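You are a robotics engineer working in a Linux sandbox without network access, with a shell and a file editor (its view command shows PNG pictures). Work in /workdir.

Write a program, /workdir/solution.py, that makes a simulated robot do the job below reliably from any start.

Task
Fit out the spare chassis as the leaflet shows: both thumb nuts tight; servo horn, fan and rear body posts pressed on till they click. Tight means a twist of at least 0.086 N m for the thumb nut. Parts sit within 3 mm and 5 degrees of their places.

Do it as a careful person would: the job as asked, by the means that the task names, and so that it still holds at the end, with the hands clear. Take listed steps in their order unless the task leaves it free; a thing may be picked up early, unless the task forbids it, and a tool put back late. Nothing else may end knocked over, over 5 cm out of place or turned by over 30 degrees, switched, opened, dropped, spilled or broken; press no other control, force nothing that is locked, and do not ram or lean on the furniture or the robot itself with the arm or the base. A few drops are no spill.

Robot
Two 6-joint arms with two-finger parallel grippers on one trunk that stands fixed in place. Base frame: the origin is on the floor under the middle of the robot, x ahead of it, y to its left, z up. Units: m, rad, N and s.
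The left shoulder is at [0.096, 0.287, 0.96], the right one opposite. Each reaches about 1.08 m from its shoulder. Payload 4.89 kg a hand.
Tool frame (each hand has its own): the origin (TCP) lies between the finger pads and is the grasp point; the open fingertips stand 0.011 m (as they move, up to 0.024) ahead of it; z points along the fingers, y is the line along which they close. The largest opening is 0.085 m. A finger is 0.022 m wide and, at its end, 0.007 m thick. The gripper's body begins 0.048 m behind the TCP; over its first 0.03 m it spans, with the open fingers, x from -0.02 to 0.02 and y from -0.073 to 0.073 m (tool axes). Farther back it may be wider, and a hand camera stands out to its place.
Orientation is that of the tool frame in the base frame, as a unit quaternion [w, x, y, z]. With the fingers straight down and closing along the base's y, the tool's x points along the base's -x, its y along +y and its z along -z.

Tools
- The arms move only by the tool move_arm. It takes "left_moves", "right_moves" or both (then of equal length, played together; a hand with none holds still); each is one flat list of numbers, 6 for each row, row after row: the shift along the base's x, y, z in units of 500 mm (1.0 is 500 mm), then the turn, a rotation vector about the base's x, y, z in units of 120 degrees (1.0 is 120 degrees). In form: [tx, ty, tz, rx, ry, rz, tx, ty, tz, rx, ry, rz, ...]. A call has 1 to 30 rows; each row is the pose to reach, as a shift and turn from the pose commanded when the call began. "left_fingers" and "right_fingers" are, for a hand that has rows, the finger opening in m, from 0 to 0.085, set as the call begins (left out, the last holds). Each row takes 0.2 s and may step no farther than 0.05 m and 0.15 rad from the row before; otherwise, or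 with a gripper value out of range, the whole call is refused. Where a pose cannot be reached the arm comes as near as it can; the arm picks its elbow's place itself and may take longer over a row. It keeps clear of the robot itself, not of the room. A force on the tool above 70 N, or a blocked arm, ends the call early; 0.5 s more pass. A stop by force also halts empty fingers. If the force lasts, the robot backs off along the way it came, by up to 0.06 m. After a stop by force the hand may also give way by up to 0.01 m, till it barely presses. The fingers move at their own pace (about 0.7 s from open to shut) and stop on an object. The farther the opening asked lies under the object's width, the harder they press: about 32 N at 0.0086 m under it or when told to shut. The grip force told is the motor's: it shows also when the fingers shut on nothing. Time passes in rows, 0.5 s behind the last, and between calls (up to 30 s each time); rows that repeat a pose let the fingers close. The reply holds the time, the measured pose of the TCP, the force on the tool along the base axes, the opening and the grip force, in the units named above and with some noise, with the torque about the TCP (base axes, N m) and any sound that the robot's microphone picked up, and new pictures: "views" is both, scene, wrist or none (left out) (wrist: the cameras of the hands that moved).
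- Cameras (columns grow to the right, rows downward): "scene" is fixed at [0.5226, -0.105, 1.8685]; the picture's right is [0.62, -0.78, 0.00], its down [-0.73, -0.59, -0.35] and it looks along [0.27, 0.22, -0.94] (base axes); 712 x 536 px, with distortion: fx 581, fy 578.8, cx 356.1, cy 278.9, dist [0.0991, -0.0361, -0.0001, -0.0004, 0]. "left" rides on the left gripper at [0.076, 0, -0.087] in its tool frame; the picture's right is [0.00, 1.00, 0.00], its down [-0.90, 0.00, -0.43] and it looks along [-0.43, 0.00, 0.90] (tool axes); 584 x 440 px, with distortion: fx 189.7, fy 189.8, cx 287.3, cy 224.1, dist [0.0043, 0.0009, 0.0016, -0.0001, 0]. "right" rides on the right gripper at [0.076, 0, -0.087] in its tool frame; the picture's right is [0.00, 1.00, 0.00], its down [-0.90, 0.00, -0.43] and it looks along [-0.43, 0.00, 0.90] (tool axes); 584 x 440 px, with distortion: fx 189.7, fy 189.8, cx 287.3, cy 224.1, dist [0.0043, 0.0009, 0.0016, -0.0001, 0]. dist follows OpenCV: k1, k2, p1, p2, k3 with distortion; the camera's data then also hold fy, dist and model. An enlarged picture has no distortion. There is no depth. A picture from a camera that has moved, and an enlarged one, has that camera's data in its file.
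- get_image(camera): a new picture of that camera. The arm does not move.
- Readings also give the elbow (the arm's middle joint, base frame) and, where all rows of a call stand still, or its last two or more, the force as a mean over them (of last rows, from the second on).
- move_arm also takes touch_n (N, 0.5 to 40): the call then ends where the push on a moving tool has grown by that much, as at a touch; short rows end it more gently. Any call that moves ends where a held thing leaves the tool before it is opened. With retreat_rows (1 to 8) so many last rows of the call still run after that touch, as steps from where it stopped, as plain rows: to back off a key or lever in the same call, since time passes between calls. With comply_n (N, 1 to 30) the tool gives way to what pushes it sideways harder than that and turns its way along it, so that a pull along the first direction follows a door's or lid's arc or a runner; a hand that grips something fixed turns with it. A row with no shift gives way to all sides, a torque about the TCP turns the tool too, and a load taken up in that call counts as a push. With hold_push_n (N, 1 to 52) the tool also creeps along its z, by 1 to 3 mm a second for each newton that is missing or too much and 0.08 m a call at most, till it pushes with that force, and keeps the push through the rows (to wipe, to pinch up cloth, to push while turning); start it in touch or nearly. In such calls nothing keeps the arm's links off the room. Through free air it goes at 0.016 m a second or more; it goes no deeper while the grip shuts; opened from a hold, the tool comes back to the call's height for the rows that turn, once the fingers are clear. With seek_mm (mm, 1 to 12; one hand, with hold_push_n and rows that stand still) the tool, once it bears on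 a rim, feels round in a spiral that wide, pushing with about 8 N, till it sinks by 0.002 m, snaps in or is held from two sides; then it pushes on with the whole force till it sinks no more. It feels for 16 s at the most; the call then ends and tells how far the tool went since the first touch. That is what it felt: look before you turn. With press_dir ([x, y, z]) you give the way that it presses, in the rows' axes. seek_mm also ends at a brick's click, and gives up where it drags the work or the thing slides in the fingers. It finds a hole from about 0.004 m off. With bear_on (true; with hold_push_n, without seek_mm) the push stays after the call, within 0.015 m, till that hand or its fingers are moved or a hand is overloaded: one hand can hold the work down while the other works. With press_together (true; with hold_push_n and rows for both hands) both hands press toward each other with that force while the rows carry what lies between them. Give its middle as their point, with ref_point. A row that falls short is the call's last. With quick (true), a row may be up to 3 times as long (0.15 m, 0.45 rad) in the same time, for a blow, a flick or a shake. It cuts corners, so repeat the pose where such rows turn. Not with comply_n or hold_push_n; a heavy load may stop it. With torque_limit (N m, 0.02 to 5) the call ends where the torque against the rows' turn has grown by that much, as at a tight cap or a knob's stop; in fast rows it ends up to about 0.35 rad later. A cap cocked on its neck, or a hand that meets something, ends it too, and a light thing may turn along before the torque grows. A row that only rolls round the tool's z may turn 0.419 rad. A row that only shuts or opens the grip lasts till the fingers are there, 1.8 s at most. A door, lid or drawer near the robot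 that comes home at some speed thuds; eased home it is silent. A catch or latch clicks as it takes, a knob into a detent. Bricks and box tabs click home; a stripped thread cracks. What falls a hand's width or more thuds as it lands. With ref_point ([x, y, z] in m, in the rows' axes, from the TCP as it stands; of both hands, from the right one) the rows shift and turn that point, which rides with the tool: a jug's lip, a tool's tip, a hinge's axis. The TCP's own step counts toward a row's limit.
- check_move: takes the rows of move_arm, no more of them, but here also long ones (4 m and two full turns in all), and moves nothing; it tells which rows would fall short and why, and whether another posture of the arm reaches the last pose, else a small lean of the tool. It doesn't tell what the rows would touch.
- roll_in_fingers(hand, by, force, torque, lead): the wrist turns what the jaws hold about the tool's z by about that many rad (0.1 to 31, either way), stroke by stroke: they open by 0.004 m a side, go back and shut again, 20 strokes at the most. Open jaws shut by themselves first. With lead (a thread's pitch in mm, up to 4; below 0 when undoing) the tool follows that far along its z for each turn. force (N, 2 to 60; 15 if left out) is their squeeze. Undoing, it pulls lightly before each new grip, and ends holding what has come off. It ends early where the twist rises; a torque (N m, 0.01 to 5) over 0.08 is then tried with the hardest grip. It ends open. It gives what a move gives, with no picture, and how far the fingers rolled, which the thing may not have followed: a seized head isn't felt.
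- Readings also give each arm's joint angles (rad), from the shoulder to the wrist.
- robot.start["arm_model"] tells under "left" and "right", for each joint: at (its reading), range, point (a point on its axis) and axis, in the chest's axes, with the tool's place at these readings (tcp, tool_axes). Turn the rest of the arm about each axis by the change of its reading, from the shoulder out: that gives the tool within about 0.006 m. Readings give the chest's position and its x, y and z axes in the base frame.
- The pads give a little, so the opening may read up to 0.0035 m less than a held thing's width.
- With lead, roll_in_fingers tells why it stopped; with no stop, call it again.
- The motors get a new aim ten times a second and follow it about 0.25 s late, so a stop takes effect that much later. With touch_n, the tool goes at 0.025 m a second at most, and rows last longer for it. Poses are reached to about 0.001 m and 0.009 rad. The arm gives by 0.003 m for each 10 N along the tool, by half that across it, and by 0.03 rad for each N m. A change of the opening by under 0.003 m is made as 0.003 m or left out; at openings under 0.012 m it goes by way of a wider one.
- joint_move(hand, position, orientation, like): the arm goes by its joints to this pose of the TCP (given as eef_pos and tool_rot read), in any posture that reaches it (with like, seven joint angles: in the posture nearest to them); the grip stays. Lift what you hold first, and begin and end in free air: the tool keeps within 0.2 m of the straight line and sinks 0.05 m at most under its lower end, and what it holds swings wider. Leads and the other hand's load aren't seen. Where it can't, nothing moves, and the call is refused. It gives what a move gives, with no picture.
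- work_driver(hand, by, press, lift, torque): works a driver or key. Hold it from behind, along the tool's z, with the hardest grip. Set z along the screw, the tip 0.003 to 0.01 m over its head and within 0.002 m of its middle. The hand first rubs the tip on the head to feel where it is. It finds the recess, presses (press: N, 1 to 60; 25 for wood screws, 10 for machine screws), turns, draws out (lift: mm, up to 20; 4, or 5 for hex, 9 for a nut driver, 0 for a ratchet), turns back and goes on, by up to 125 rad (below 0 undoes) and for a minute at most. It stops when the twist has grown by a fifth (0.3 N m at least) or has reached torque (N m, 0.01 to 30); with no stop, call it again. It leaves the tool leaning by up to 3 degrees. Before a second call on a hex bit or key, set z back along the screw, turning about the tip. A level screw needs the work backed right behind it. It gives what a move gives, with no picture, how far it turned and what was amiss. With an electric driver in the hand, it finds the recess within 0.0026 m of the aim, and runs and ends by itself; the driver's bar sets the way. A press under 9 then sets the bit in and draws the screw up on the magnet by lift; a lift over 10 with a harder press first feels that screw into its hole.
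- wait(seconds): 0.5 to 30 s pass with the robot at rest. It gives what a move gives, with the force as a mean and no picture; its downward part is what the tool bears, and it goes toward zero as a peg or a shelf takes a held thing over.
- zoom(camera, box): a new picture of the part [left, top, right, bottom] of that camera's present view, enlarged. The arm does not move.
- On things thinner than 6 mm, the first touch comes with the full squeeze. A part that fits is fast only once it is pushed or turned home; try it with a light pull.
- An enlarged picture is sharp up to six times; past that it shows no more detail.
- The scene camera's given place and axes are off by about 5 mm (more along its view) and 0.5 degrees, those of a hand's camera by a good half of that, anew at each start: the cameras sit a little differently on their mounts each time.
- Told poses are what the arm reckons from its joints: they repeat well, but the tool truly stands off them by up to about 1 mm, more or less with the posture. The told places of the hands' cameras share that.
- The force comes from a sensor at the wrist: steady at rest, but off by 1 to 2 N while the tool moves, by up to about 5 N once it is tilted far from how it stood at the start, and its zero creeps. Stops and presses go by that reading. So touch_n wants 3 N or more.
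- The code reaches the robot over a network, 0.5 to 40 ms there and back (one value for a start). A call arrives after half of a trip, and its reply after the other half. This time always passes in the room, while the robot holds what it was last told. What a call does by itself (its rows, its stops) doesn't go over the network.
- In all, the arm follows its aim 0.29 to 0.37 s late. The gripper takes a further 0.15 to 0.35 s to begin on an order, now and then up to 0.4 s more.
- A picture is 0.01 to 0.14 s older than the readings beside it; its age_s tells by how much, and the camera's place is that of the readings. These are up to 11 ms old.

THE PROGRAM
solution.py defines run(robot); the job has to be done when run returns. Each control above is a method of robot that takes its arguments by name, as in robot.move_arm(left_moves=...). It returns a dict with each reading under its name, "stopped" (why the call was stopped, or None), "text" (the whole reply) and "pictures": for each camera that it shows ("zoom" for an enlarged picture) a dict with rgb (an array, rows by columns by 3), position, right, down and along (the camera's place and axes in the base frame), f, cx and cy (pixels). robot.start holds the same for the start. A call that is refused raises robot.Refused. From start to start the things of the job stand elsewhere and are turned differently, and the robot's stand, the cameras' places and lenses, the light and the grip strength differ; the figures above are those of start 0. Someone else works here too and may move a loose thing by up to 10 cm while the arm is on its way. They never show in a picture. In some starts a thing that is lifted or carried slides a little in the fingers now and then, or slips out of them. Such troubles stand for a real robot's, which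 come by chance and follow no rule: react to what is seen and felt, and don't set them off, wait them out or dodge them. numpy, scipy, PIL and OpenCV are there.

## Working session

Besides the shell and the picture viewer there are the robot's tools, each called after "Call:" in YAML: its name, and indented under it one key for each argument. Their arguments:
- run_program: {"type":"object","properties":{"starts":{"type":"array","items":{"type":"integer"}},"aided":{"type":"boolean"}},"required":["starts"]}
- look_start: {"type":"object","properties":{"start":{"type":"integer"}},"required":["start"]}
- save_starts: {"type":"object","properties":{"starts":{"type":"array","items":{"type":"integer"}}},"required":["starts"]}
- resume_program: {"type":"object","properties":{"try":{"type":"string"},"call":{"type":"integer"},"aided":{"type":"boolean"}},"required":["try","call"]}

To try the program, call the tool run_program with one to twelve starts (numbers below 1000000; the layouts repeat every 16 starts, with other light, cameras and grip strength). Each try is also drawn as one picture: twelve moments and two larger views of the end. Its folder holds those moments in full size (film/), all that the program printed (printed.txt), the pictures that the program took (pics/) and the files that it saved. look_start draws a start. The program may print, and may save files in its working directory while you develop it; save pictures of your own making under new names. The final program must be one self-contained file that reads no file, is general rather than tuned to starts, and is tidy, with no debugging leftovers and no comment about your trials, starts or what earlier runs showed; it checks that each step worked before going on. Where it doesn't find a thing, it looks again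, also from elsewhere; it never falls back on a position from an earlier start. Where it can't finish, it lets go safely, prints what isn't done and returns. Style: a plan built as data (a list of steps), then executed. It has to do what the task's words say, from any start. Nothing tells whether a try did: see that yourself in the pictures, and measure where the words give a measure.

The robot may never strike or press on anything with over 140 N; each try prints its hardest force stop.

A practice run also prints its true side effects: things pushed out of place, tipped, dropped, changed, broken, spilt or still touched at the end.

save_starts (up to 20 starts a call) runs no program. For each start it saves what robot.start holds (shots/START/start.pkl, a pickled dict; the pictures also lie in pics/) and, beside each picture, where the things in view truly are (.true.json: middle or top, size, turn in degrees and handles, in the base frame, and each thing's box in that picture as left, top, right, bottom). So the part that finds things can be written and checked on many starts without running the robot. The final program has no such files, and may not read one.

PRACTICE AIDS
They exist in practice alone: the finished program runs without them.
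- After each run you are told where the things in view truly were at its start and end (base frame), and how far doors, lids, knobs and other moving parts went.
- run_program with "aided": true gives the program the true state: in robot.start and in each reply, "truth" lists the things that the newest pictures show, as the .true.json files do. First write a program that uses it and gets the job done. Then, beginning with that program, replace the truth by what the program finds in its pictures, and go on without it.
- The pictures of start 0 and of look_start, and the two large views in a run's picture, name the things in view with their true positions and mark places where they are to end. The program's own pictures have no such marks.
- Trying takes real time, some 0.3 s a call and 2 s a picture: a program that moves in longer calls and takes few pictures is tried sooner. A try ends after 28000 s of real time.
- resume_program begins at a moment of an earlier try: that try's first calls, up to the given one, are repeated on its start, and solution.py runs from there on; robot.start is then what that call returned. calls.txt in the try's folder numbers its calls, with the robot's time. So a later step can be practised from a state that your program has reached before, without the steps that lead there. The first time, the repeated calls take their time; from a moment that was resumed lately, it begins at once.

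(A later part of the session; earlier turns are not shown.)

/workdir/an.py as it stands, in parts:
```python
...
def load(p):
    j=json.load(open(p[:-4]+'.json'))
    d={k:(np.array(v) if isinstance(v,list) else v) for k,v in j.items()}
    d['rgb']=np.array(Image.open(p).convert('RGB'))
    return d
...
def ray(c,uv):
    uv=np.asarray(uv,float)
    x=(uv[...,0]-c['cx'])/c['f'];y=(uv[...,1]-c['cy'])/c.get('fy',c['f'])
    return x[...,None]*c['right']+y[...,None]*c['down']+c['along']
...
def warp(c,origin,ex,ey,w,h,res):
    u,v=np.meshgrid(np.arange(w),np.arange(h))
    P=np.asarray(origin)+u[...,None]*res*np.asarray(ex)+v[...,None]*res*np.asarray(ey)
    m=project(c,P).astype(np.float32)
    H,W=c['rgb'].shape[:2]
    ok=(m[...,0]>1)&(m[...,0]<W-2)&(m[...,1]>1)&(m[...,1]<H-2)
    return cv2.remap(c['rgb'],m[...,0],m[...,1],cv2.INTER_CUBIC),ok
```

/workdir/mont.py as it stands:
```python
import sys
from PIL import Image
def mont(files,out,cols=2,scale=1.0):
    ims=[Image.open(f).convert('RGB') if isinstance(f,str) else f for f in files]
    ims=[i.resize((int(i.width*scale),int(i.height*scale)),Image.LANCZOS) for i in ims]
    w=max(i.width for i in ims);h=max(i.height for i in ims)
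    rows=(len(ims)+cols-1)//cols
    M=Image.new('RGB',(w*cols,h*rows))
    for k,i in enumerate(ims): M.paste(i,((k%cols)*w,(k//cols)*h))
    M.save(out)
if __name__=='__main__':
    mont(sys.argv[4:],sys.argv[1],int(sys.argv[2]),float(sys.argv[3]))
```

```bash
cd /workdir; cat > devlib.py <<'E'
import numpy as np, pickle, time
from PIL import Image
from scipy.spatial.transform import Rotation as Rot
np.set_printoptions(precision=4,suppress=True,linewidth=200)
def q2R(q): return Rot.from_quat([q[1],q[2],q[3],q[0]]).as_matrix()
DOWN=np.diag([-1.,1,-1])
def Rz(a): return Rot.from_euler('z',a,degrees=True).as_matrix()
def Ry(a): return Rot.from_euler('y',a,degrees=True).as_matrix()
def Rx(a): return Rot.from_euler('x',a,degrees=True).as_matrix()
CAM=np.array([0.076,0,-0.087])
def ik(hand,p,R):
    """stretch (m) of the two long links and wrist roll (deg)"""
    s=1 if hand=='left' else -1
    W=np.asarray(p)-0.242*R[:,2]-[0.06,0.42*s,0.96]
    a=np.arctan2(W[1],W[0])+s*np.arcsin(0.134/np.hypot(W[0],W[1]))
    u=np.array([np.cos(a),np.sin(a),0]);v=np.array([-u[1],u[0],0])
    a5=np.cross(R[:,2],v);a5/=np.linalg.norm(a5)
    P=W-0.1*a5
    return np.hypot(P@u,P[2]),np.degrees(np.arctan2(a5@R[:,1],-a5@R[:,0]))
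def proj(c,P):
    q=np.asarray(P,float)-c['position'];z=q@c['along']
    return np.array([c['f']*(q@c['right'])/z+c['cx'],c['f']*(q@c['down'])/z+c['cy']])
class Dev:
    def __init__(s,robot):
        s.r=robot; s.last=robot.start
        s.cmd={h:(np.array(s.last[h+'_eef_pos']),q2R(s.last[h+'_tool_rot'])) for h in('left','right')}
        s.log=[]
    def goto(s,hand,p,R,step=0.045,**kw):
        p0,R0=s.cmd[hand]
        d=np.array(p)-p0; rv=Rot.from_matrix(R@R0.T).as_rotvec()
        if np.linalg.norm(rv)>2:
            r0=ik(hand,p0,R0)[1];r1=ik(hand,p,R)[1]
            rm=ik(hand,p0+d/2,Rot.from_rotvec(rv/2).as_matrix()@R0)[1]
            if abs(rm-(r0+r1)/2)>90: rv=rv*(1-2*np.pi/np.linalg.norm(rv))
            s.goto(hand,p0+d/2,Rot.from_rotvec(rv/2).as_matrix()@R0); 
            if np.linalg.norm(rv)>4: s.goto(hand,p0+d*.75,Rot.from_rotvec(rv*.75).as_matrix()@R0)
            return s.goto(hand,p,R,**kw)
        n=int(max(np.linalg.norm(d)/step,np.linalg.norm(rv)/0.14))+1
        rows=[]
        for k in range(1,n+1):
            rows+=list(d*k/n/0.5)+list(rv*k/n/np.radians(120))
        r=s.r.move_arm(**{hand+'_moves':[float(x) for x in rows]},**kw)
        s.cmd[hand]=(np.array(p,float),R); s.last=r
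        m=np.array(r[hand+'_eef_pos'])
        if r['stopped'] or np.linalg.norm(m-p)>0.004:
            print('  off',r['stopped'],m-p); s.cmd[hand]=(m,q2R(r[hand+'_tool_rot']))
        return r
    def up(s,hand,z=0.93):
        p,R=s.cmd[hand]
        if p[2]<z-0.005:
            q=np.array([p[0],p[1],z])
            while ik(hand,q,R)[0]>0.80: q[0]-=0.01
            s.goto(hand,q,R)
    def look(s,hand,target,dist,az=0,tilt=0,lean=0,k=6,name=''):
        """camera at dist from target, tilt from vertical, looking toward azimuth az; tool vertical + lean"""
        R=Rz(az)@Ry(-lean)@DOWN
        cam=np.array(target)+dist*(Rz(az)@Ry(-tilt)@[0,0,1.])
        p=cam-R@CAM
        st,roll=ik(hand,p,R)
        if st>0.805 or abs(roll)>170 or p[2]<0.85: print('skip',name,az,tilt,st,roll,p);return
        if np.linalg.norm(p-s.cmd[hand][0])>0.12: s.up(hand,0.88)
        s.goto(hand,p,R)
        s.last=s.r.wait(seconds=0.5)
        return s.zoom_at(hand,target,k,name)
    def zoom_at(s,hand,target,k,name=''):
        p,R=s.cmd[hand]
        c=dict(position=p+R@CAM,right=R[:,1],down=R@[-.903,0,-.43],along=R@[-.43,0,.903],f=189.7,cx=287.3,cy=224.1)
        r=s.zoom(hand,proj(c,target),k)
        z=dict(r['pictures']['zoom']);z['name']=name;z['hand']=hand;z['read']={k:v for k,v in s.last.items() if k.startswith(hand)}
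        s.log.append(z);return z
    def zoom(s,cam,c=(287,224),k=3):
        W,H=(712,536) if cam=='scene' else (584,440)
        w,h=int(W/k),int(H/k)
        l=int(np.clip(c[0]-w/2,0,W-w));t=int(np.clip(c[1]-h/2,0,H-h))
        return s.r.zoom(camera=cam,box=[l,t,l+w,t+h])
    def save(s): pickle.dump(s.log,open('log.pkl','wb'))
E
cat > ex.py <<'E'
def run(robot):
    d=Dev(robot)
    T=robot.start['truth']
    for t in T:
        if t['name']=='spare chassis': C=np.array(t['centre']);A=Rz(t['yaw'])
    d.goto('right',[0.45,-0.45,1.05],DOWN)
    for h in('left',):
        print(ik(h,*d.cmd[h]))
    for x in (-0.145,-0.05,0.05,0.145):
      for y in (-0.04,0.04):
        c=C+A@[x,y,-0.02]
        d.look('left',c,0.26,0,0,k=4.5,name=f'n{x},{y}')
    for az in (0,90,-90,150):
      for x in (-0.125,0,0.125):
        c=C+A@[x,0,-0.01]
        d.look('left',c,0.30,az,45,lean=15,k=3.5,name=f'o{az},{x}')
    d.save()
E
cat devlib.py ex.py > solution.py
```

```text
(no output)
```

Call:
run_program:
  starts: [6]
  aided: true

```text
start 6: the program ran to its end; ended at 66 s after 65 calls; force stops 0; side effects: none; picture: runs/006_start6/film.png
truly, at the start (base frame, m): spare chassis middle [0.665, 0.255, 0.776], turned -81.0 degrees; saddle pack middle [0.891, -0.097, 0.751], turned 157.0 degrees; saddle pack middle [0.659, -0.052, 0.751], turned -43.0 degrees; battery strap middle [0.96, -0.196, 0.746], turned -154.0 degrees; steering servo middle [0.975, 0.479, 0.76], turned -141.0 degrees; radio receiver middle [0.855, 0.343, 0.748], turned 80.0 degrees; speed control middle [0.888, 0.283, 0.75], turned -118.0 degrees; foam bumper middle [0.939, 0.694, 0.751], turned -23.0 degrees; bumper plate middle [0.941, 0.395, 0.746], turned 159.0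 degrees; thumb nut middle [0.754, -0.02, 0.76], turned -90.0 degrees; body post middle [0.842, -0.02, 0.779], turned -90.0 degrees; thumb nut middle [0.787, 0.012, 0.751], turned -92.0 degrees; body post middle [0.886, -0.02, 0.779], turned -90.0 degrees; servo horn middle [0.745, 0.51, 0.761], turned -90.0 degrees; cooling fan middle [1.024, -0.001, 0.746], turned -99.0 degrees
truly, at the end (base frame, m): spare chassis middle [0.665, 0.255, 0.776], turned -81.0 degrees; saddle pack middle [0.891, -0.097, 0.751], turned 157.0 degrees; saddle pack middle [0.659, -0.052, 0.751], turned -43.0 degrees; battery strap middle [0.96, -0.196, 0.746], turned -154.0 degrees; steering servo middle [0.975, 0.479, 0.76], turned -141.0 degrees; radio receiver middle [0.855, 0.343, 0.748], turned 80.0 degrees; speed control middle [0.888, 0.283, 0.75], turned -118.0 degrees; foam bumper middle [0.939, 0.694, 0.751], turned -23.0 degrees; bumper plate middle [0.941, 0.395, 0.746], turned 159.0 degrees; thumb nut middle [0.754, -0.02, 0.76], turned -90.0 degrees; body post middle [0.842, -0.02, 0.779], turned -90.0 degrees; thumb nut middle [0.787, 0.012, 0.751], turned -92.0 degrees; body post middle [0.886, -0.02, 0.779], turned -90.0 degrees; servo horn middle [0.745, 0.51, 0.761], turned -90.0 degrees; cooling fan middle [1.024, -0.001, 0.746], turned -99.0 degrees; leaflet middle [1.136, 0.303, 0.873], turned -92.0 degrees
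(np.float64(0.5599138096204326), np.float64(3.8144021837932525))
```

```bash
cd /workdir; ls runs/006_start6; cat > ba.py <<'E'
import pickle,numpy as np,cv2,sys
from scipy.optimize import least_squares
from scipy.spatial.transform import Rotation as Rot
from an import *
np.set_printoptions(precision=4,suppress=True,linewidth=200)
def axes(c):
    A=np.stack([c['right'],c['down'],c['along']],1);U,_,V=np.linalg.svd(A);return U@V
def corrected(c,x):
    A=axes(c);d=dict(c);d['position']=c['position']+A@x[:3]
    A=A@Rot.from_rotvec(x[3:6]).as_matrix();d['right'],d['down'],d['along']=A.T;return d
def matches(L,tol=0.008):
    sift=cv2.SIFT_create(contrastThreshold=0.015)
    F=[]
    for c in L:
        g=cv2.cvtColor(c['rgb'],cv2.COLOR_RGB2GRAY);g=np.clip(255*(g/255.)**.6,0,255).astype(np.uint8)
        k,d=sift.detectAndCompute(g,None);F.append((np.array([p.pt for p in k]),d))
    M=[];bf=cv2.BFMatcher()
    for i in range(len(L)):
        for j in range(i):
            if np.linalg.norm(L[i]['position']-L[j]['position'])<0.02: continue
            m=[a for a,b in bf.knnMatch(F[i][1],F[j][1],k=2) if a.distance<0.7*b.distance]
            if len(m)<5: continue
            a=F[i][0][[x.queryIdx for x in m]];b=F[j][0][[x.trainIdx for x in m]]
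            e,P=gap(L[i],L[j],a,b);ok=(abs(e)<tol)&(P[:,2]>0.72)&(P[:,2]<0.83)
            if ok.sum()>=5: M.append((i,j,a[ok],b[ok]))
    return M
def gap(c1,c2,a,b):
    r1=ray(c1,a);r2=ray(c2,b);n=np.cross(r1,r2);nn=np.linalg.norm(n,axis=1);d=c2['position']-c1['position']
    t=np.sum(np.cross(d,r2)*n,1)/nn**2;u=np.sum(np.cross(d,r1)*n,1)/nn**2
    return n@d/nn,(c1['position']+r1*t[:,None]+c2['position']+r2*u[:,None])/2
def solve(L,M):
    def res(x):
        C=[corrected(c,x) for c in L]
        return np.concatenate([gap(C[i],C[j],a,b)[0] for i,j,a,b in M])*1000
    x=np.zeros(6)
    for fs in (2,0.5,0.15): x=least_squares(res,x,loss='cauchy',f_scale=fs,x_scale=1e-3).x
    return x,res(x)
if __name__=='__main__':
    L=pickle.load(open(sys.argv[1]+'/log.pkl','rb'))
    M=matches(L);print(len(M),sum(len(m[2]) for m in M))
    x,r=solve(L,M);print(x[:3]*1000,np.degrees(x[3:]),np.median(abs(r)))
    C=[corrected(c,x) for c in L]
    for i,j,a,b in M:
        e,P=gap(C[i],C[j],a,b)
        if len(a)>25:print(L[i]['name'],L[j]['name'],len(a),'%.2f %.2f z %.4f'%(np.median(e)*1000,np.median(abs(e-np.median(e)))*1000,np.median(P[:,2])))
    pickle.dump(C,open(sys.argv[1]+'/cal.pkl','wb'))
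E
python3 ba.py runs/006_start6; python3 - <<'E'
import pickle
from mont import mont
from PIL import Image
L=pickle.load(open('/workdir/runs/006_start6/log.pkl','rb'))
mont([Image.fromarray(c['rgb']) for c in L[8:]],'/workdir/v/a.png',3,1.0)
E
```

```text
calls.txt
film
film.png
log.pkl
pics
printed.txt
solution.py
81 2410
[-0.3023 -1.9612  4.3028] [-0.1278  0.114   0.3199] 0.17187587632331136
n-0.145,0.04 n-0.145,-0.04 83 0.18 0.05 z 0.7438
n0.05,-0.04 n-0.05,-0.04 143 0.06 0.06 z 0.7444
n0.05,0.04 n-0.05,0.04 66 0.18 0.08 z 0.7442
n0.145,-0.04 n0.05,-0.04 89 -0.17 0.05 z 0.7434
o0,-0.125 n-0.145,-0.04 53 -0.08 0.12 z 0.7439
o0,-0.125 n-0.05,-0.04 33 -0.07 0.15 z 0.7442
o0,0 n-0.05,-0.04 81 0.02 0.10 z 0.7439
o0,0 n0.05,-0.04 74 0.30 0.11 z 0.7441
o0,0 o0,-0.125 68 -0.22 0.10 z 0.7441
o0,0.125 n0.05,-0.04 86 0.13 0.08 z 0.7438
o0,0.125 n0.145,-0.04 29 0.02 0.11 z 0.7441
o0,0.125 o0,0 132 -0.04 0.08 z 0.7445
o90,-0.125 n-0.145,-0.04 28 -0.27 0.17 z 0.7434
o90,-0.125 n-0.145,0.04 35 -0.18 0.15 z 0.7431
o90,-0.125 n-0.05,0.04 43 0.04 0.14 z 0.7432
o90,0 n-0.05,0.04 32 0.07 0.19 z 0.7439
o90,0 n0.05,0.04 57 0.06 0.12 z 0.7437
o90,0 o90,-0.125 50 0.26 0.22 z 0.7446
o90,0.125 o90,0 71 -0.27 0.18 z 0.7449
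o-90,-0.125 n-0.145,-0.04 39 -0.13 0.14 z 0.7443
o-90,-0.125 n-0.145,0.04 29 -0.07 0.05 z 0.7447
o-90,0 n-0.05,-0.04 36 -0.18 0.09 z 0.7443
o-90,0 n0.05,-0.04 60 -0.15 0.09 z 0.7447
o-90,0 o-90,-0.125 47 0.04 0.22 z 0.7491
o-90,0.125 n0.05,-0.04 78 0.15 0.06 z 0.7449
o-90,0.125 n0.145,-0.04 35 0.22 0.08 z 0.7447
o-90,0.125 o0,0.125 36 -0.04 0.11 z 0.7443
o-90,0.125 o-90,0 51 -0.27 0.15 z 0.7454
o150,-0.125 o0,0 55 0.15 0.09 z 0.7442
o150,0 o0,0 69 0.05 0.10 z 0.7442
o150,0 o0,0.125 48 0.02 0.10 z 0.7443
o150,0.125 o150,0 39 0.11 0.28 z 0.7465
```

View /workdir/v/a.png

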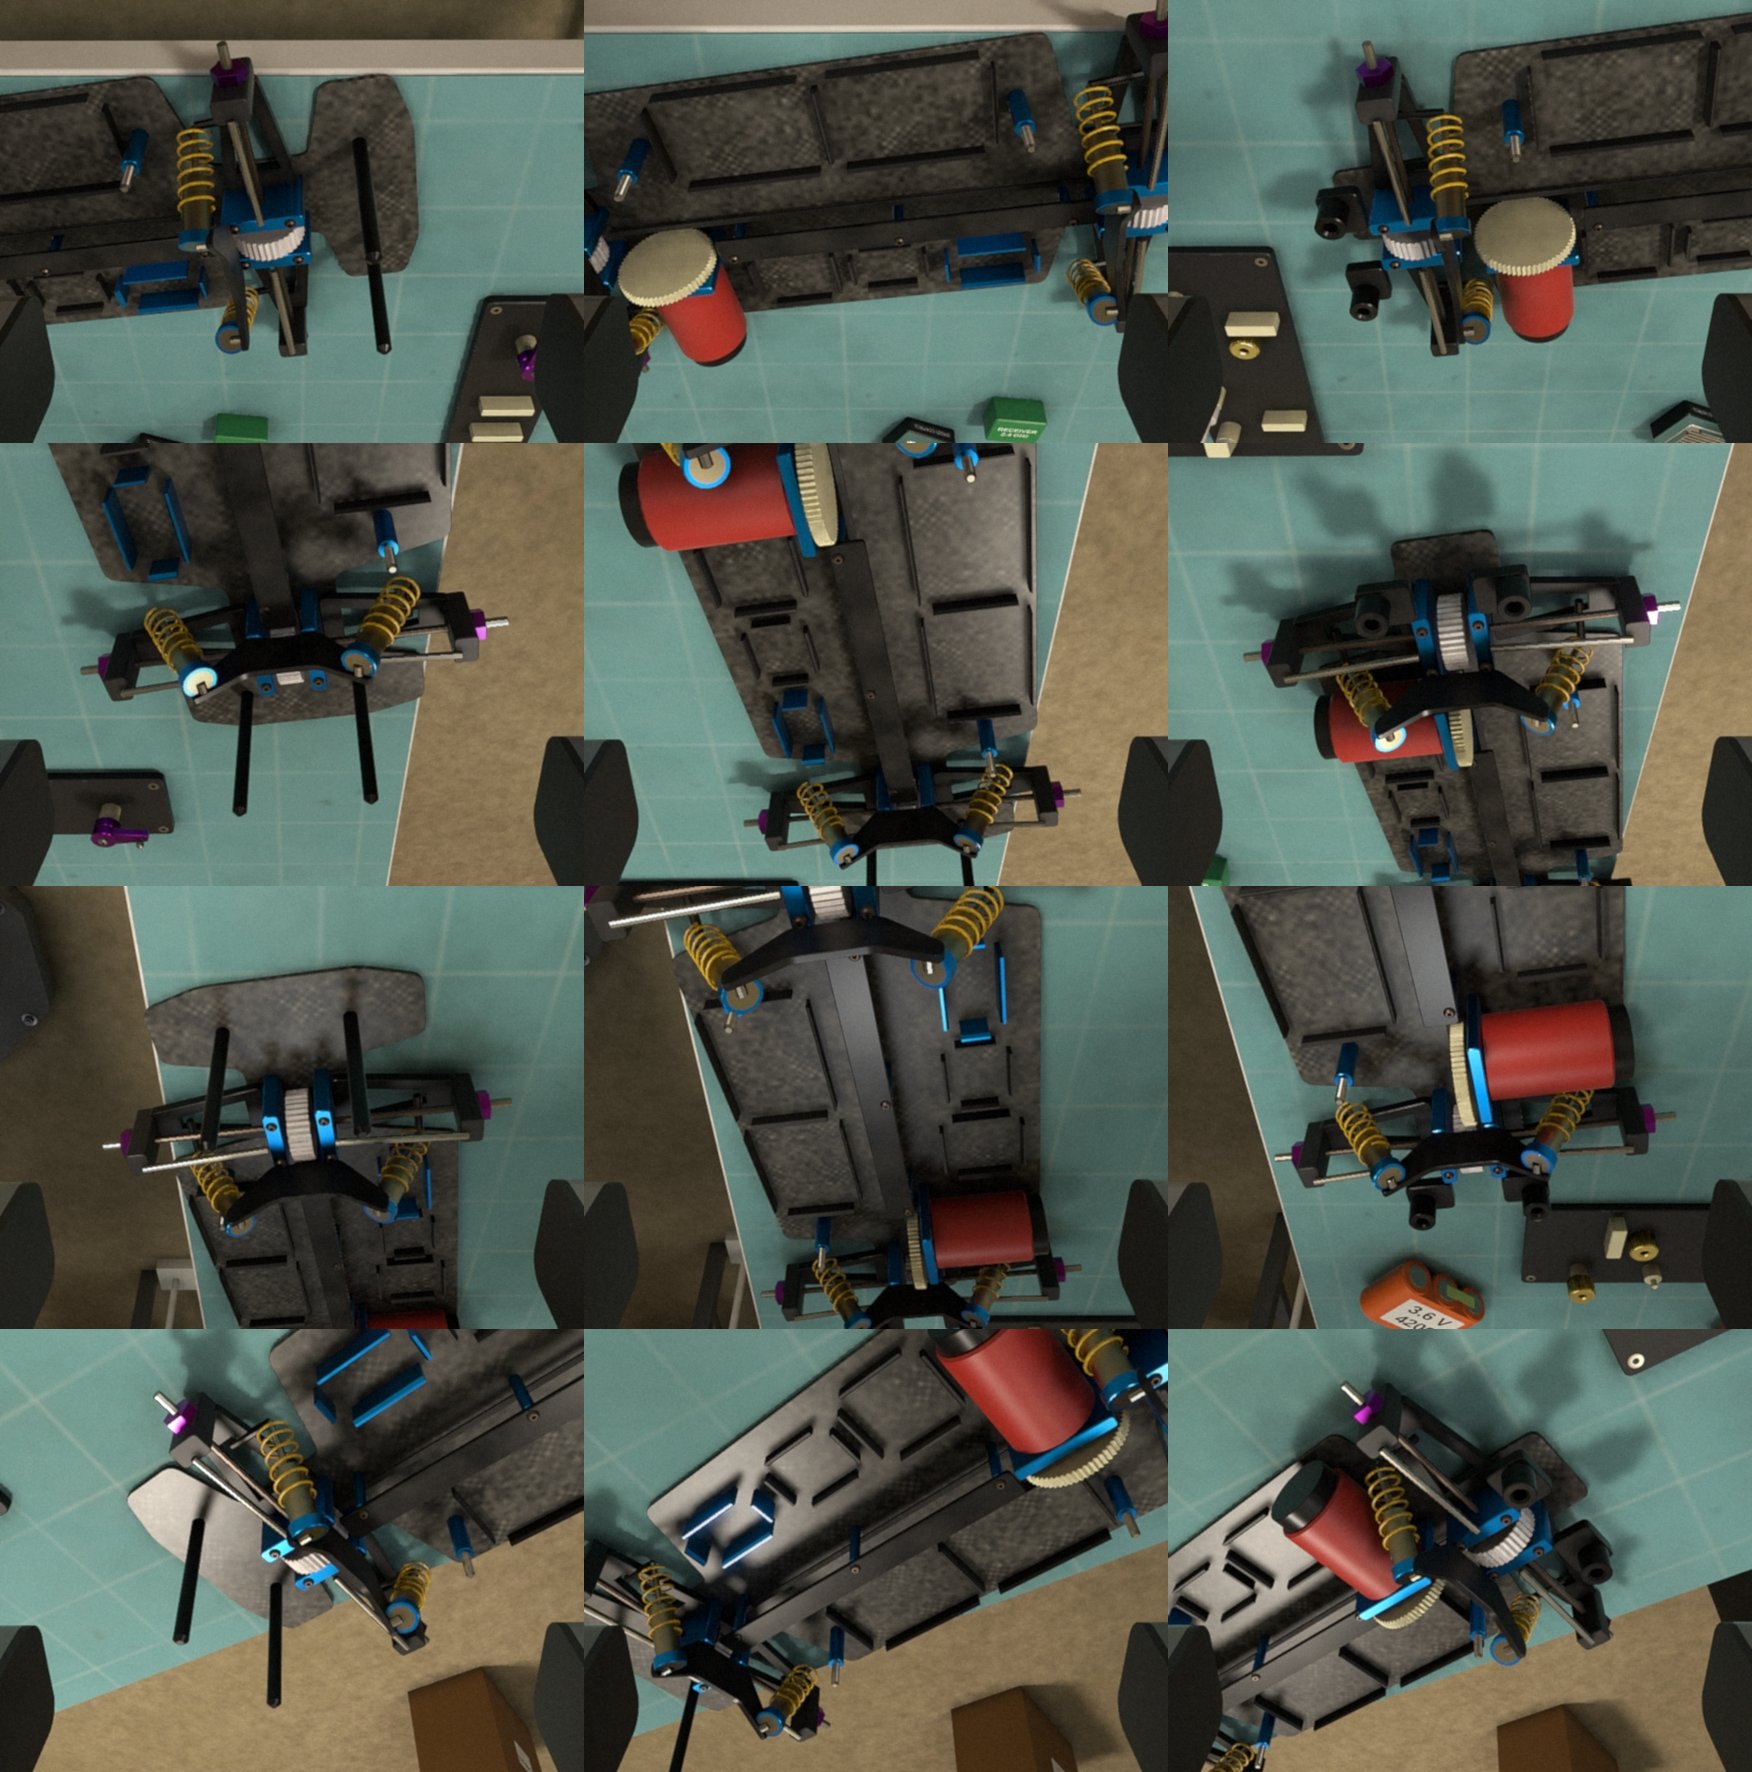

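```bash
cd /workdir; cat >> ba.py <<'E'
def refine_views(C,M,sig=(0.0005,0.001)):
    n=len(C)
    def res(x):
        D=[corrected(c,x[6*i:6*i+6]) for i,c in enumerate(C)]
        r=np.concatenate([gap(D[i],D[j],a,b)[0] for i,j,a,b in M])/0.0001
        r=np.sign(r)*np.sqrt(np.log1p(r*r))
        return np.concatenate([r,(x.reshape(-1,6)/np.repeat(sig,3)).ravel()])
    x=least_squares(res,np.zeros(6*n),x_scale=1e-3,max_nfev=15).x
    return [corrected(c,x[6*i:6*i+6]) for i,c in enumerate(C)]
def grid(im,x0,y1,res,step=10):
    im=np.ascontiguousarray(im);h,w=im.shape[:2];o=im.copy()
    for x in range(int(np.ceil(x0/step))*step,int(x0+w*res),step):
        u=int(round((x-x0)/res));cv2.line(o,(u,0),(u,h),(255,255,0),1);cv2.putText(im,str(x),(u+2,12),0,0.4,(255,255,255),1)
    for y in range(int(np.floor(y1/step))*step,int(y1-h*res),-step):
        v=int(round((y1-y)/res));cv2.line(o,(0,v),(w,v),(255,255,0),1);cv2.putText(im,str(y),(2,v-2),0,0.4,(255,255,255),1)
    return cv2.addWeighted(im,0.8,o,0.2,0)
def gam(im,g=0.6): return (255*(im/255.)**g).astype(np.uint8)
E
python3 - <<'E'
from ba import *
C=pickle.load(open('runs/006_start6/cal.pkl','rb'))
M=matches(C,0.001)
C=refine_views(C,M)
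e=np.concatenate([gap(C[i],C[j],a,b)[0] for i,j,a,b in M]);print(np.median(abs(e)))
z=np.concatenate([gap(C[i],C[j],a,b)[1][:,2] for i,j,a,b in M]);h,b=np.histogram(z,np.arange(.736,.82,.0005));print([(round(b[i],4),h[i]) for i in range(len(h)) if h[i]>15])
pickle.dump(C,open('runs/006_start6/cal2.pkl','wb'))
A=Rot.from_euler('z',-81,degrees=True).as_matrix();O=np.array([0.665,0.255,0.744])
res=0.0002;W,H=1900,1000
out=np.zeros((H,W,3),np.uint8);best=np.full((H,W),9.)
u,v=np.meshgrid(np.arange(W),np.arange(H));o=O+A@[-0.19,0.1,0]
P=o+u[...,None]*res*A[:,0]-v[...,None]*res*A[:,1]
for c in C[:8]:
    im,ok=warp(c,o,A[:,0],-A[:,1],W,H,res);d=np.linalg.norm(P[...,:2]-c['position'][:2],axis=-1)
    ok&=d<best;out[ok]=im[ok];best[ok]=d[ok]
Image.fromarray(grid(gam(out),-190,100,0.2)).save('v/a.png')
E
```

```text
8.01287998913926e-05
[(np.float64(0.743), np.int64(56)), (np.float64(0.7435), np.int64(313)), (np.float64(0.744), np.int64(1307)), (np.float64(0.7445), np.int64(263)), (np.float64(0.745), np.int64(22)), (np.float64(0.7455), np.int64(29))]
```

View /workdir/v/a.png

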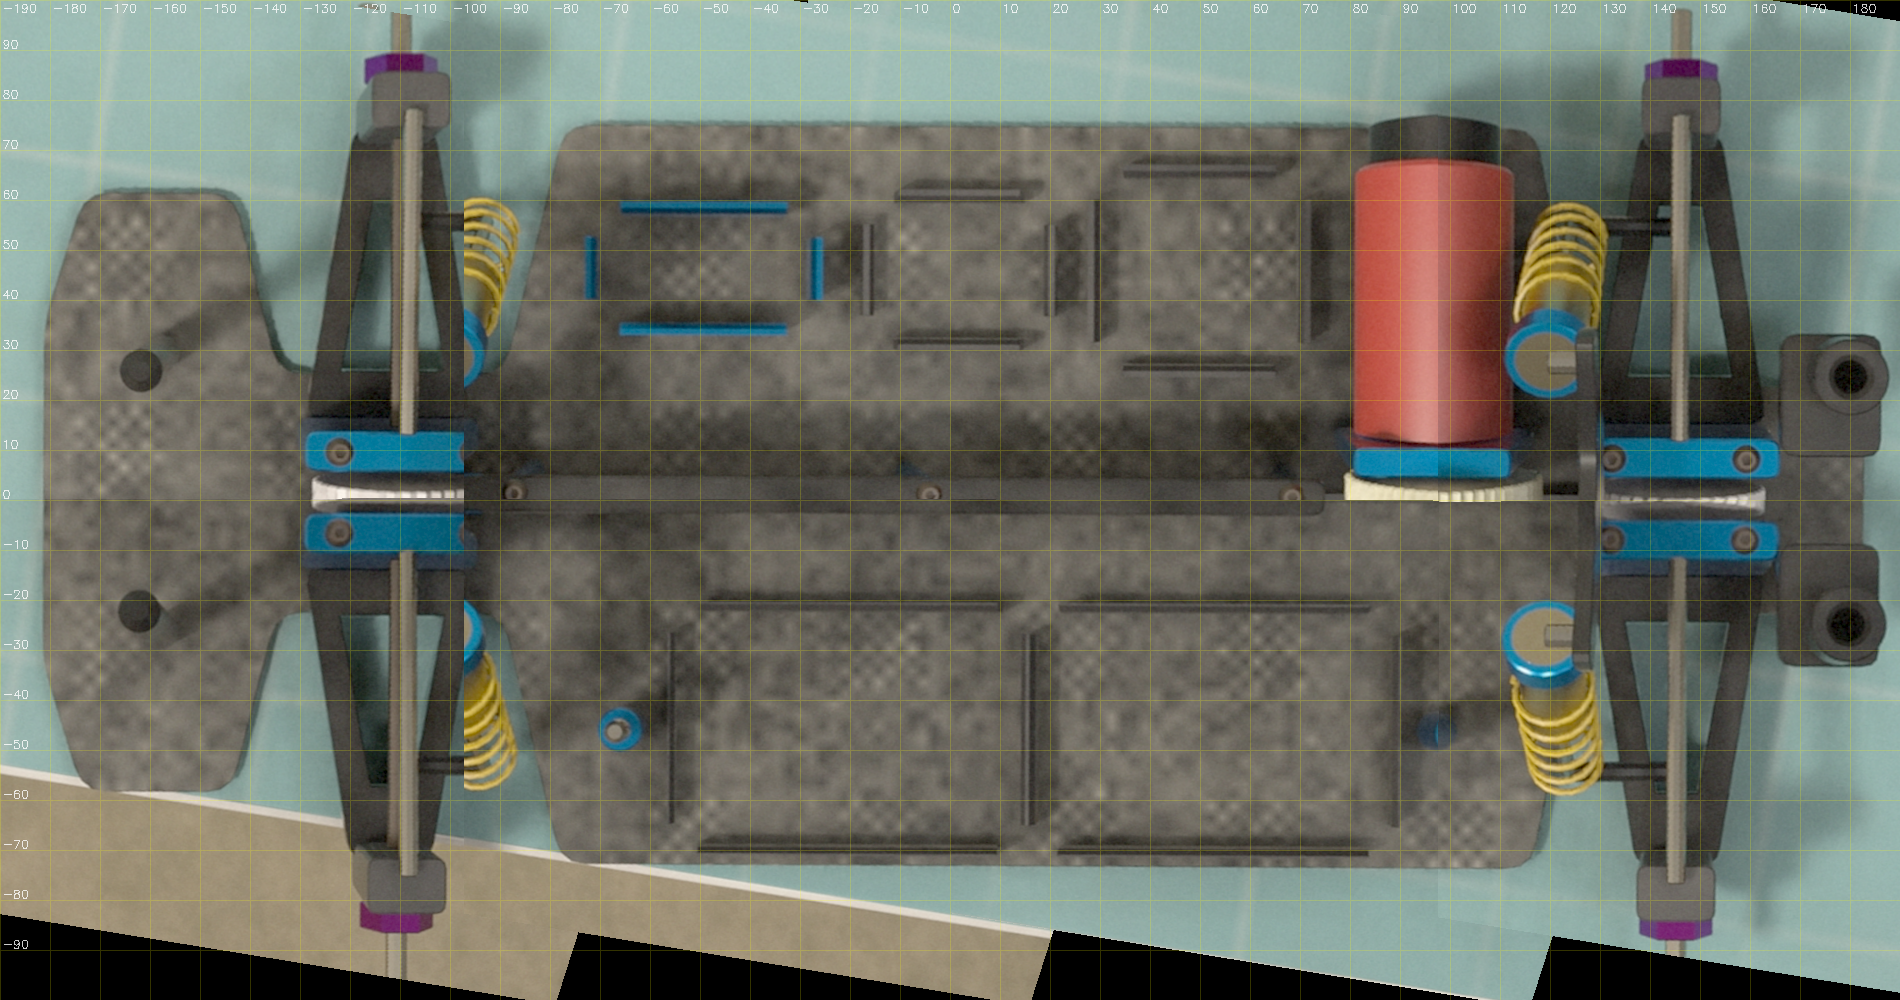

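```bash
cd /workdir; cat > ex.py <<'E'
def run(robot):
    d=Dev(robot)
    T=robot.start['truth']
    for t in T:
        if t['name']=='spare chassis': C=np.array(t['centre']);A=Rz(t['yaw'])
    key=round(C[0]*1000)
    want={750:['steering servo','foam bumper','servo horn','saddle pack','battery strap','thumb nut','body post'],824:['speed control'],817:['bumper plate'],713:['radio receiver'],722:['cooling fan']}[key]
    todo={'left':[],'right':[]}
    for n in want:
        t=min([t for t in T if t['name']==n],key=lambda t:t['centre'][0])
        todo['left' if t['centre'][1]>0 else 'right'].append(t)
    for h,o in(('left','right'),('right','left')):
        if not todo[h]: continue
        d.up(o,1.0);d.goto(o,[0.45,0.5 if o=='left' else -0.5,1.05],DOWN)
        c=C+[-0.03,0.03 if h=='left' else -0.03,-0.03]
        for az,tilt,dist in((0,0,0.26),(0,25,0.26),(80,20,0.26),(-80,20,0.26),(0,15,0.4),(140,5,0.24),(-140,5,0.24)):
            d.look(h,c,dist,az,tilt,k=4,name='cal')
        for t in todo[h]:
            c=np.array(t['centre']);n=t['name']
            k=6 if max(t['size'])<0.08 else 4 if max(t['size'])<0.15 else 3
            D=0.2 if max(t['size'])<0.06 else 0.23
            d.look(h,c,D,0,0,k=k,name=n)
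            for az in(0,90,-90,160):
                d.look(h,c,D+0.03,az,58,lean=42,k=k,name=n)
            d.up(h,0.95);p,R=d.cmd[h];d.goto(h,[0.7,p[1],0.95],DOWN)
    d.save()
E
sed -i 's/or p\[2\]<0.85/or p[2]<0.835/' devlib.py; cat devlib.py ex.py > solution.py
```

```text
(no output)
```

Call:
run_program:
  starts: [11,3,14,10,12]
  aided: true

```text
start 11: the program ran to its end; ended at 223 s after 160 calls; force stops 0; side effects: none; picture: runs/007_start11/film.png
truly, at the start (base frame, m): spare chassis middle [0.75, 0.102, 0.776], turned -95.0 degrees; saddle pack middle [0.687, -0.278, 0.751], turned -140.0 degrees; saddle pack middle [0.853, -0.31, 0.751], turned -178.0 degrees; battery strap middle [0.82, -0.131, 0.762], turned 0.0 degrees; steering servo middle [0.676, 0.591, 0.76], turned -14.0 degrees; radio receiver middle [0.918, 0.507, 0.748], turned 18.0 degrees; speed control middle [0.978, -0.12, 0.75], turned -43.0 degrees; foam bumper middle [0.736, 0.435, 0.751], turned 97.0 degrees; bumper plate middle [0.982, 0.387, 0.746], turned 15.0 degrees; thumb nut middle [0.754, -0.17, 0.76], turned -90.0 degrees; body post middle [0.842, -0.17, 0.779], turned -90.0 degrees; thumb nut middle [0.798, -0.17, 0.76], turned -90.0 degrees; body post middle [0.886, -0.17, 0.779], turned -90.0 degrees; servo horn middle [0.745, 0.36, 0.761], turned -90.0 degrees; cooling fan middle [0.899, -0.02, 0.746], turned 177.0 degrees
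truly, at the end (base frame, m): spare chassis middle [0.75, 0.102, 0.776], turned -95.0 degrees; saddle pack middle [0.687, -0.278, 0.751], turned -140.0 degrees; saddle pack middle [0.853, -0.31, 0.751], turned -178.0 degrees; battery strap middle [0.82, -0.131, 0.762], turned 0.0 degrees; steering servo middle [0.676, 0.591, 0.76], turned -14.0 degrees; radio receiver middle [0.918, 0.507, 0.748], turned 18.0 degrees; speed control middle [0.978, -0.12, 0.75], turned -43.0 degrees; foam bumper middle [0.736, 0.435, 0.751], turned 97.0 degrees; bumper plate middle [0.982, 0.387, 0.746], turned 15.0 degrees; thumb nut middle [0.754, -0.17, 0.76], turned -90.0 degrees; body post middle [0.842, -0.17, 0.779], turned -90.0 degrees; thumb nut middle [0.798, -0.17, 0.76], turned -90.0 degrees; body post middle [0.886, -0.17, 0.779], turned -90.0 degrees; servo horn middle [0.745, 0.36, 0.761], turned -90.0 degrees; cooling fan middle [0.899, -0.02, 0.746], turned 177.0 degrees
  off None [-0.0002  0.0517 -0.0002]
  off None [-0.0369  0.0534  0.0061]
skip foam bumper 160 58 0.8586677874768234 -162.04575233956308 [0.8354 0.3988 0.875 ]
skip servo horn 160 58 0.8517623502914796 -165.3002371722759 [0.8205 0.3325 0.8691]
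  off None [-0.0011  0.0161  0.0004]
skip saddle pack 160 58 0.8104403343534563 -169.10042508808343 [ 0.7864 -0.3142  0.875 ]
skip battery strap -90 58 0.8528153048555702 125.6367500936783 [ 0.82   -0.0252  0.886 ]
skip battery strap 160 58 0.9598727410388854 -162.03420249135775 [ 0.9194 -0.1672  0.886 ]
skip thumb nut 160 58 0.8637735039569059 -163.24521260439028 [ 0.8295 -0.1975  0.8681]
skip body post 0 0 0.8096966318581985 7.621263507725312 [ 0.918 -0.17   0.922]
skip body post -90 58 0.8498514482129688 122.45053394115739 [ 0.842  -0.0642  0.903 ]
skip body post 160 58 0.978460467645414 -163.80049378527337 [ 0.9414 -0.2062  0.903 ]

start 3: the program ran to its end; ended at 58 s after 42 calls; force stops 0; side effects: none; picture: runs/007_start3/film.png
truly, at the start (base frame, m): spare chassis middle [0.824, 0.277, 0.776], turned -91.0 degrees; saddle pack middle [0.658, -0.106, 0.751], turned 100.0 degrees; saddle pack middle [0.643, 0.031, 0.751], turned 168.0 degrees; battery strap middle [0.909, 0.055, 0.746], turned -179.0 degrees; steering servo middle [0.634, 0.523, 0.76], turned -124.0 degrees; radio receiver middle [0.966, 0.361, 0.748], turned 7.0 degrees; speed control middle [0.659, 0.158, 0.75], turned -149.0 degrees; foam bumper middle [1.014, 0.527, 0.751], turned -174.0 degrees; bumper plate middle [0.794, 0.682, 0.746], turned 132.0 degrees; thumb nut middle [0.754, -0.02, 0.76], turned -90.0 degrees; body post middle [0.842, -0.02, 0.779], turned -90.0 degrees; thumb nut middle [0.839, 0.011, 0.751], turned -87.0 degrees; body post middle [0.886, -0.02, 0.779], turned -90.0 degrees; servo horn middle [0.745, 0.51, 0.761], turned -90.0 degrees; cooling fan middle [0.984, -0.035, 0.746], turned 136.0 degrees
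truly, at the end (base frame, m): spare chassis middle [0.824, 0.277, 0.776], turned -91.0 degrees; saddle pack middle [0.658, -0.106, 0.751], turned 100.0 degrees; saddle pack middle [0.643, 0.031, 0.751], turned 168.0 degrees; battery strap middle [0.909, 0.055, 0.746], turned -179.0 degrees; steering servo middle [0.634, 0.523, 0.76], turned -124.0 degrees; radio receiver middle [0.966, 0.361, 0.748], turned 7.0 degrees; speed control middle [0.659, 0.158, 0.75], turned -149.0 degrees; foam bumper middle [1.014, 0.527, 0.751], turned -174.0 degrees; bumper plate middle [0.794, 0.682, 0.746], turned 132.0 degrees; thumb nut middle [0.754, -0.02, 0.76], turned -90.0 degrees; body post middle [0.842, -0.02, 0.779], turned -90.0 degrees; thumb nut middle [0.839, 0.011, 0.751], turned -87.0 degrees; body post middle [0.886, -0.02, 0.779], turned -90.0 degrees; servo horn middle [0.745, 0.51, 0.761], turned -90.0 degrees; cooling fan middle [0.984, -0.035, 0.746], turned 136.0 degrees
  off None [-0.      0.0385 -0.0001]
skip speed control 160 58 0.8239461135506368 -175.56437136947463 [0.7345 0.1305 0.8581]

start 14: the program ran to its end; ended at 56 s after 42 calls; force stops 0; side effects: none; picture: runs/007_start14/film.png
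truly, at the start (base frame, m): spare chassis middle [0.817, 0.147, 0.776], turned -96.0 degrees; saddle pack middle [0.957, -0.217, 0.751], turned -131.0 degrees; saddle pack middle [0.646, -0.128, 0.751], turned 154.0 degrees; battery strap middle [0.82, -0.081, 0.762], turned 0.0 degrees; steering servo middle [0.645, 0.383, 0.76], turned -18.0 degrees; radio receiver middle [1.002, 0.516, 0.748], turned 179.0 degrees; speed control middle [0.999, -0.051, 0.75], turned -118.0 degrees; foam bumper middle [0.791, 0.539, 0.751], turned 168.0 degrees; bumper plate middle [0.655, 0.168, 0.746], turned 80.0 degrees; thumb nut middle [0.754, -0.12, 0.76], turned -90.0 degrees; body post middle [0.842, -0.12, 0.779], turned -90.0 degrees; thumb nut middle [0.798, -0.12, 0.76], turned -90.0 degrees; body post middle [0.886, -0.12, 0.779], turned -90.0 degrees; servo horn middle [0.745, 0.41, 0.761], turned -90.0 degrees; cooling fan middle [0.99, 0.062, 0.746], turned 8.0 degrees
truly, at the end (base frame, m): spare chassis middle [0.817, 0.147, 0.776], turned -96.0 degrees; saddle pack middle [0.957, -0.217, 0.751], turned -131.0 degrees; saddle pack middle [0.646, -0.128, 0.751], turned 154.0 degrees; battery strap middle [0.82, -0.081, 0.762], turned 0.0 degrees; steering servo middle [0.645, 0.383, 0.76], turned -18.0 degrees; radio receiver middle [1.002, 0.516, 0.748], turned 179.0 degrees; speed control middle [0.999, -0.051, 0.75], turned -118.0 degrees; foam bumper middle [0.791, 0.539, 0.751], turned 168.0 degrees; bumper plate middle [0.655, 0.168, 0.746], turned 80.0 degrees; thumb nut middle [0.754, -0.12, 0.76], turned -90.0 degrees; body post middle [0.842, -0.12, 0.779], turned -90.0 degrees; thumb nut middle [0.798, -0.12, 0.76], turned -90.0 degrees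; body post middle [0.886, -0.12, 0.779], turned -90.0 degrees; cooling fan middle [0.99, 0.062, 0.746], turned 8.0 degrees
  off None [0.0001 0.0471 0.0001]
skip bumper plate 160 58 0.8438832259291157 -175.27613533940516 [0.7544 0.1318 0.87  ]

start 10: the program ran to its end; ended at 66 s after 47 calls; force stops 0; side effects: none; picture: runs/007_start10/film.png
truly, at the start (base frame, m): spare chassis middle [0.713, 0.144, 0.776], turned -86.0 degrees; saddle pack middle [0.742, -0.235, 0.751], turned -8.0 degrees; saddle pack middle [0.963, -0.045, 0.751], turned 88.0 degrees; battery strap middle [0.874, 0.062, 0.746], turned 79.0 degrees; steering servo middle [0.923, 0.537, 0.76], turned 45.0 degrees; radio receiver middle [0.657, 0.369, 0.748], turned -65.0 degrees; speed control middle [0.91, 0.23, 0.75], turned 141.0 degrees; foam bumper middle [1.037, 0.463, 0.751], turned -91.0 degrees; bumper plate middle [0.791, 0.509, 0.746], turned -61.0 degrees; thumb nut middle [0.754, -0.17, 0.76], turned -90.0 degrees; body post middle [0.842, -0.17, 0.779], turned -90.0 degrees; thumb nut middle [0.8, -0.147, 0.751], turned -89.0 degrees; body post middle [0.886, -0.17, 0.779], turned -90.0 degrees; servo horn middle [0.745, 0.36, 0.761], turned -90.0 degrees; cooling fan middle [0.958, 0.141, 0.746], turned -4.0 degrees
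truly, at the end (base frame, m): spare chassis middle [0.713, 0.144, 0.776], turned -86.0 degrees; saddle pack middle [0.742, -0.235, 0.751], turned -8.0 degrees; saddle pack middle [0.963, -0.045, 0.751], turned 88.0 degrees; battery strap middle [0.874, 0.062, 0.746], turned 79.0 degrees; steering servo middle [0.923, 0.537, 0.76], turned 45.0 degrees; radio receiver middle [0.657, 0.369, 0.748], turned -65.0 degrees; speed control middle [0.91, 0.23, 0.75], turned 141.0 degrees; foam bumper middle [1.037, 0.463, 0.751], turned -91.0 degrees; bumper plate middle [0.791, 0.509, 0.746], turned -61.0 degrees; thumb nut middle [0.754, -0.17, 0.76], turned -90.0 degrees; body post middle [0.842, -0.17, 0.779], turned -90.0 degrees; thumb nut middle [0.8, -0.147, 0.751], turned -89.0 degrees; body post middle [0.886, -0.17, 0.779], turned -90.0 degrees; servo horn middle [0.745, 0.36, 0.761], turned -90.0 degrees; cooling fan middle [0.958, 0.141, 0.746], turned -4.0 degrees
  off None [ 0.0008  0.0485 -0.0003]
  off None [-0.0244  0.0338  0.0075]

start 12: the program ran to its end; ended at 60 s after 42 calls; force stops 0; side effects: none; picture: runs/007_start12/film.png
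truly, at the start (base frame, m): spare chassis middle [0.722, 0.028, 0.776], turned -72.0 degrees; saddle pack middle [0.663, -0.228, 0.751], turned -74.0 degrees; saddle pack middle [0.946, -0.416, 0.751], turned 37.0 degrees; battery strap middle [0.952, -0.095, 0.746], turned 77.0 degrees; steering servo middle [0.832, 0.382, 0.76], turned -172.0 degrees; radio receiver middle [0.974, 0.347, 0.748], turned -125.0 degrees; speed control middle [0.937, 0.218, 0.75], turned 146.0 degrees; foam bumper middle [0.935, 0.516, 0.751], turned 169.0 degrees; bumper plate middle [0.733, 0.444, 0.746], turned -94.0 degrees; thumb nut middle [0.749, -0.208, 0.751], turned -102.0 degrees; body post middle [0.842, -0.22, 0.779], turned -90.0 degrees; thumb nut middle [0.789, -0.202, 0.751], turned -88.0 degrees; body post middle [0.886, -0.22, 0.779], turned -90.0 degrees; servo horn middle [0.745, 0.31, 0.761], turned -90.0 degrees; cooling fan middle [0.846, -0.277, 0.746], turned 158.0 degrees
truly, at the end (base frame, m): spare chassis middle [0.722, 0.028, 0.776], turned -72.0 degrees; saddle pack middle [0.663, -0.228, 0.751], turned -74.0 degrees; saddle pack middle [0.946, -0.416, 0.751], turned 37.0 degrees; battery strap middle [0.952, -0.095, 0.746], turned 77.0 degrees; steering servo middle [0.832, 0.382, 0.76], turned -172.0 degrees; radio receiver middle [0.974, 0.347, 0.748], turned -125.0 degrees; speed control middle [0.937, 0.218, 0.75], turned 146.0 degrees; foam bumper middle [0.935, 0.516, 0.751], turned 169.0 degrees; bumper plate middle [0.733, 0.444, 0.746], turned -94.0 degrees; thumb nut middle [0.749, -0.208, 0.751], turned -102.0 degrees; body post middle [0.842, -0.22, 0.779], turned -90.0 degrees; thumb nut middle [0.789, -0.202, 0.751], turned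 -88.0 degrees; body post middle [0.886, -0.22, 0.779], turned -90.0 degrees; servo horn middle [0.745, 0.31, 0.761], turned -90.0 degrees; cooling fan middle [0.846, -0.277, 0.746], turned 158.0 degrees
  off None [-0.0011  0.0196  0.0002]
skip cooling fan 160 58 0.9413747769530673 -168.11513554970634 [ 0.9215 -0.3045  0.8541]
```

```bash
cd /workdir; cat > cal.py <<'E'
from ba import *
for run in sys.argv[1:]:
    L=pickle.load(open(run+'/log.pkl','rb'));out=[]
    for h in('left','right'):
        K=[c for c in L if c['hand']==h and c['name']=='cal']
        if not K: continue
        M=matches(K);x,r=solve(K,M);C=[corrected(c,x) for c in K]
        z=np.concatenate([gap(C[i],C[j],a,b)[1][:,2] for i,j,a,b in M])
        print(run,h,len(K),len(r),x[:3]*1000,np.degrees(x[3:]),'res %.3f deck %.4f'%(np.median(abs(r)),np.median(z)))
        out+=[corrected(c,x) for c in L if c['hand']==h]
    pickle.dump(out,open(run+'/cal.pkl','wb'))
E
python3 cal.py runs/007_start*; python3 - <<'E'
import pickle
from ba import gam
from mont import mont
from PIL import Image
L=pickle.load(open('/workdir/runs/007_start11/log.pkl','rb'))
def sel(L,n,idx): 
    a=[Image.fromarray(gam(c['rgb'],0.75)) for c in L if c['name']==n]; return [a[i] for i in idx if i<len(a)]
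mont(sel(L,'steering servo',[0,1,2])+sel(L,'servo horn',[0,1,2])+sel(L,'foam bumper',[0,1,2]),'/workdir/v/a.png',3,1.0)
mont(sel(L,'saddle pack',[0,1,2])+sel(L,'battery strap',[0,1,2])+sel(L,'thumb nut',[0,2])+sel(L,'body post',[1]),'/workdir/v/b.png',3,1.0)
o=[]
for s,n in((3,'speed control'),(14,'bumper plate'),(10,'radio receiver'),(12,'cooling fan')):
    o+=sel(pickle.load(open(f'/workdir/runs/007_start{s}/log.pkl','rb')),n,[0,1,2])
mont([i.crop((92,40,492,400)) for i in o],'/workdir/v/c.png',3,1.0)
E
```

```text
runs/007_start10 left 7 5520 [ -1.6773   2.8638 -13.1007] [-0.1273  0.2982  0.3303] res 0.079 deck 0.7545
runs/007_start11 left 7 5640 [ -1.4713 -23.6656  44.2202] [-0.0619  0.1424  0.2008] res 0.082 deck 0.6929
runs/007_start11 right 7 3899 [  0.8346   8.8497 -24.2572] [-0.0306  0.4567  0.1105] res 0.150 deck 0.7655
runs/007_start12 right 7 6905 [ 2.4395  0.042  -4.2881] [ 0.1665  0.1236 -0.026 ] res 0.070 deck 0.7468
runs/007_start14 left 7 6681 [  2.6934   7.0495 -16.7569] [ 0.2069 -0.0567  0.041 ] res 0.066 deck 0.7569
runs/007_start3 left 7 5645 [  1.5805 -15.0732  35.0657] [-0.1927 -0.0903 -0.1213] res 0.094 deck 0.7035
```

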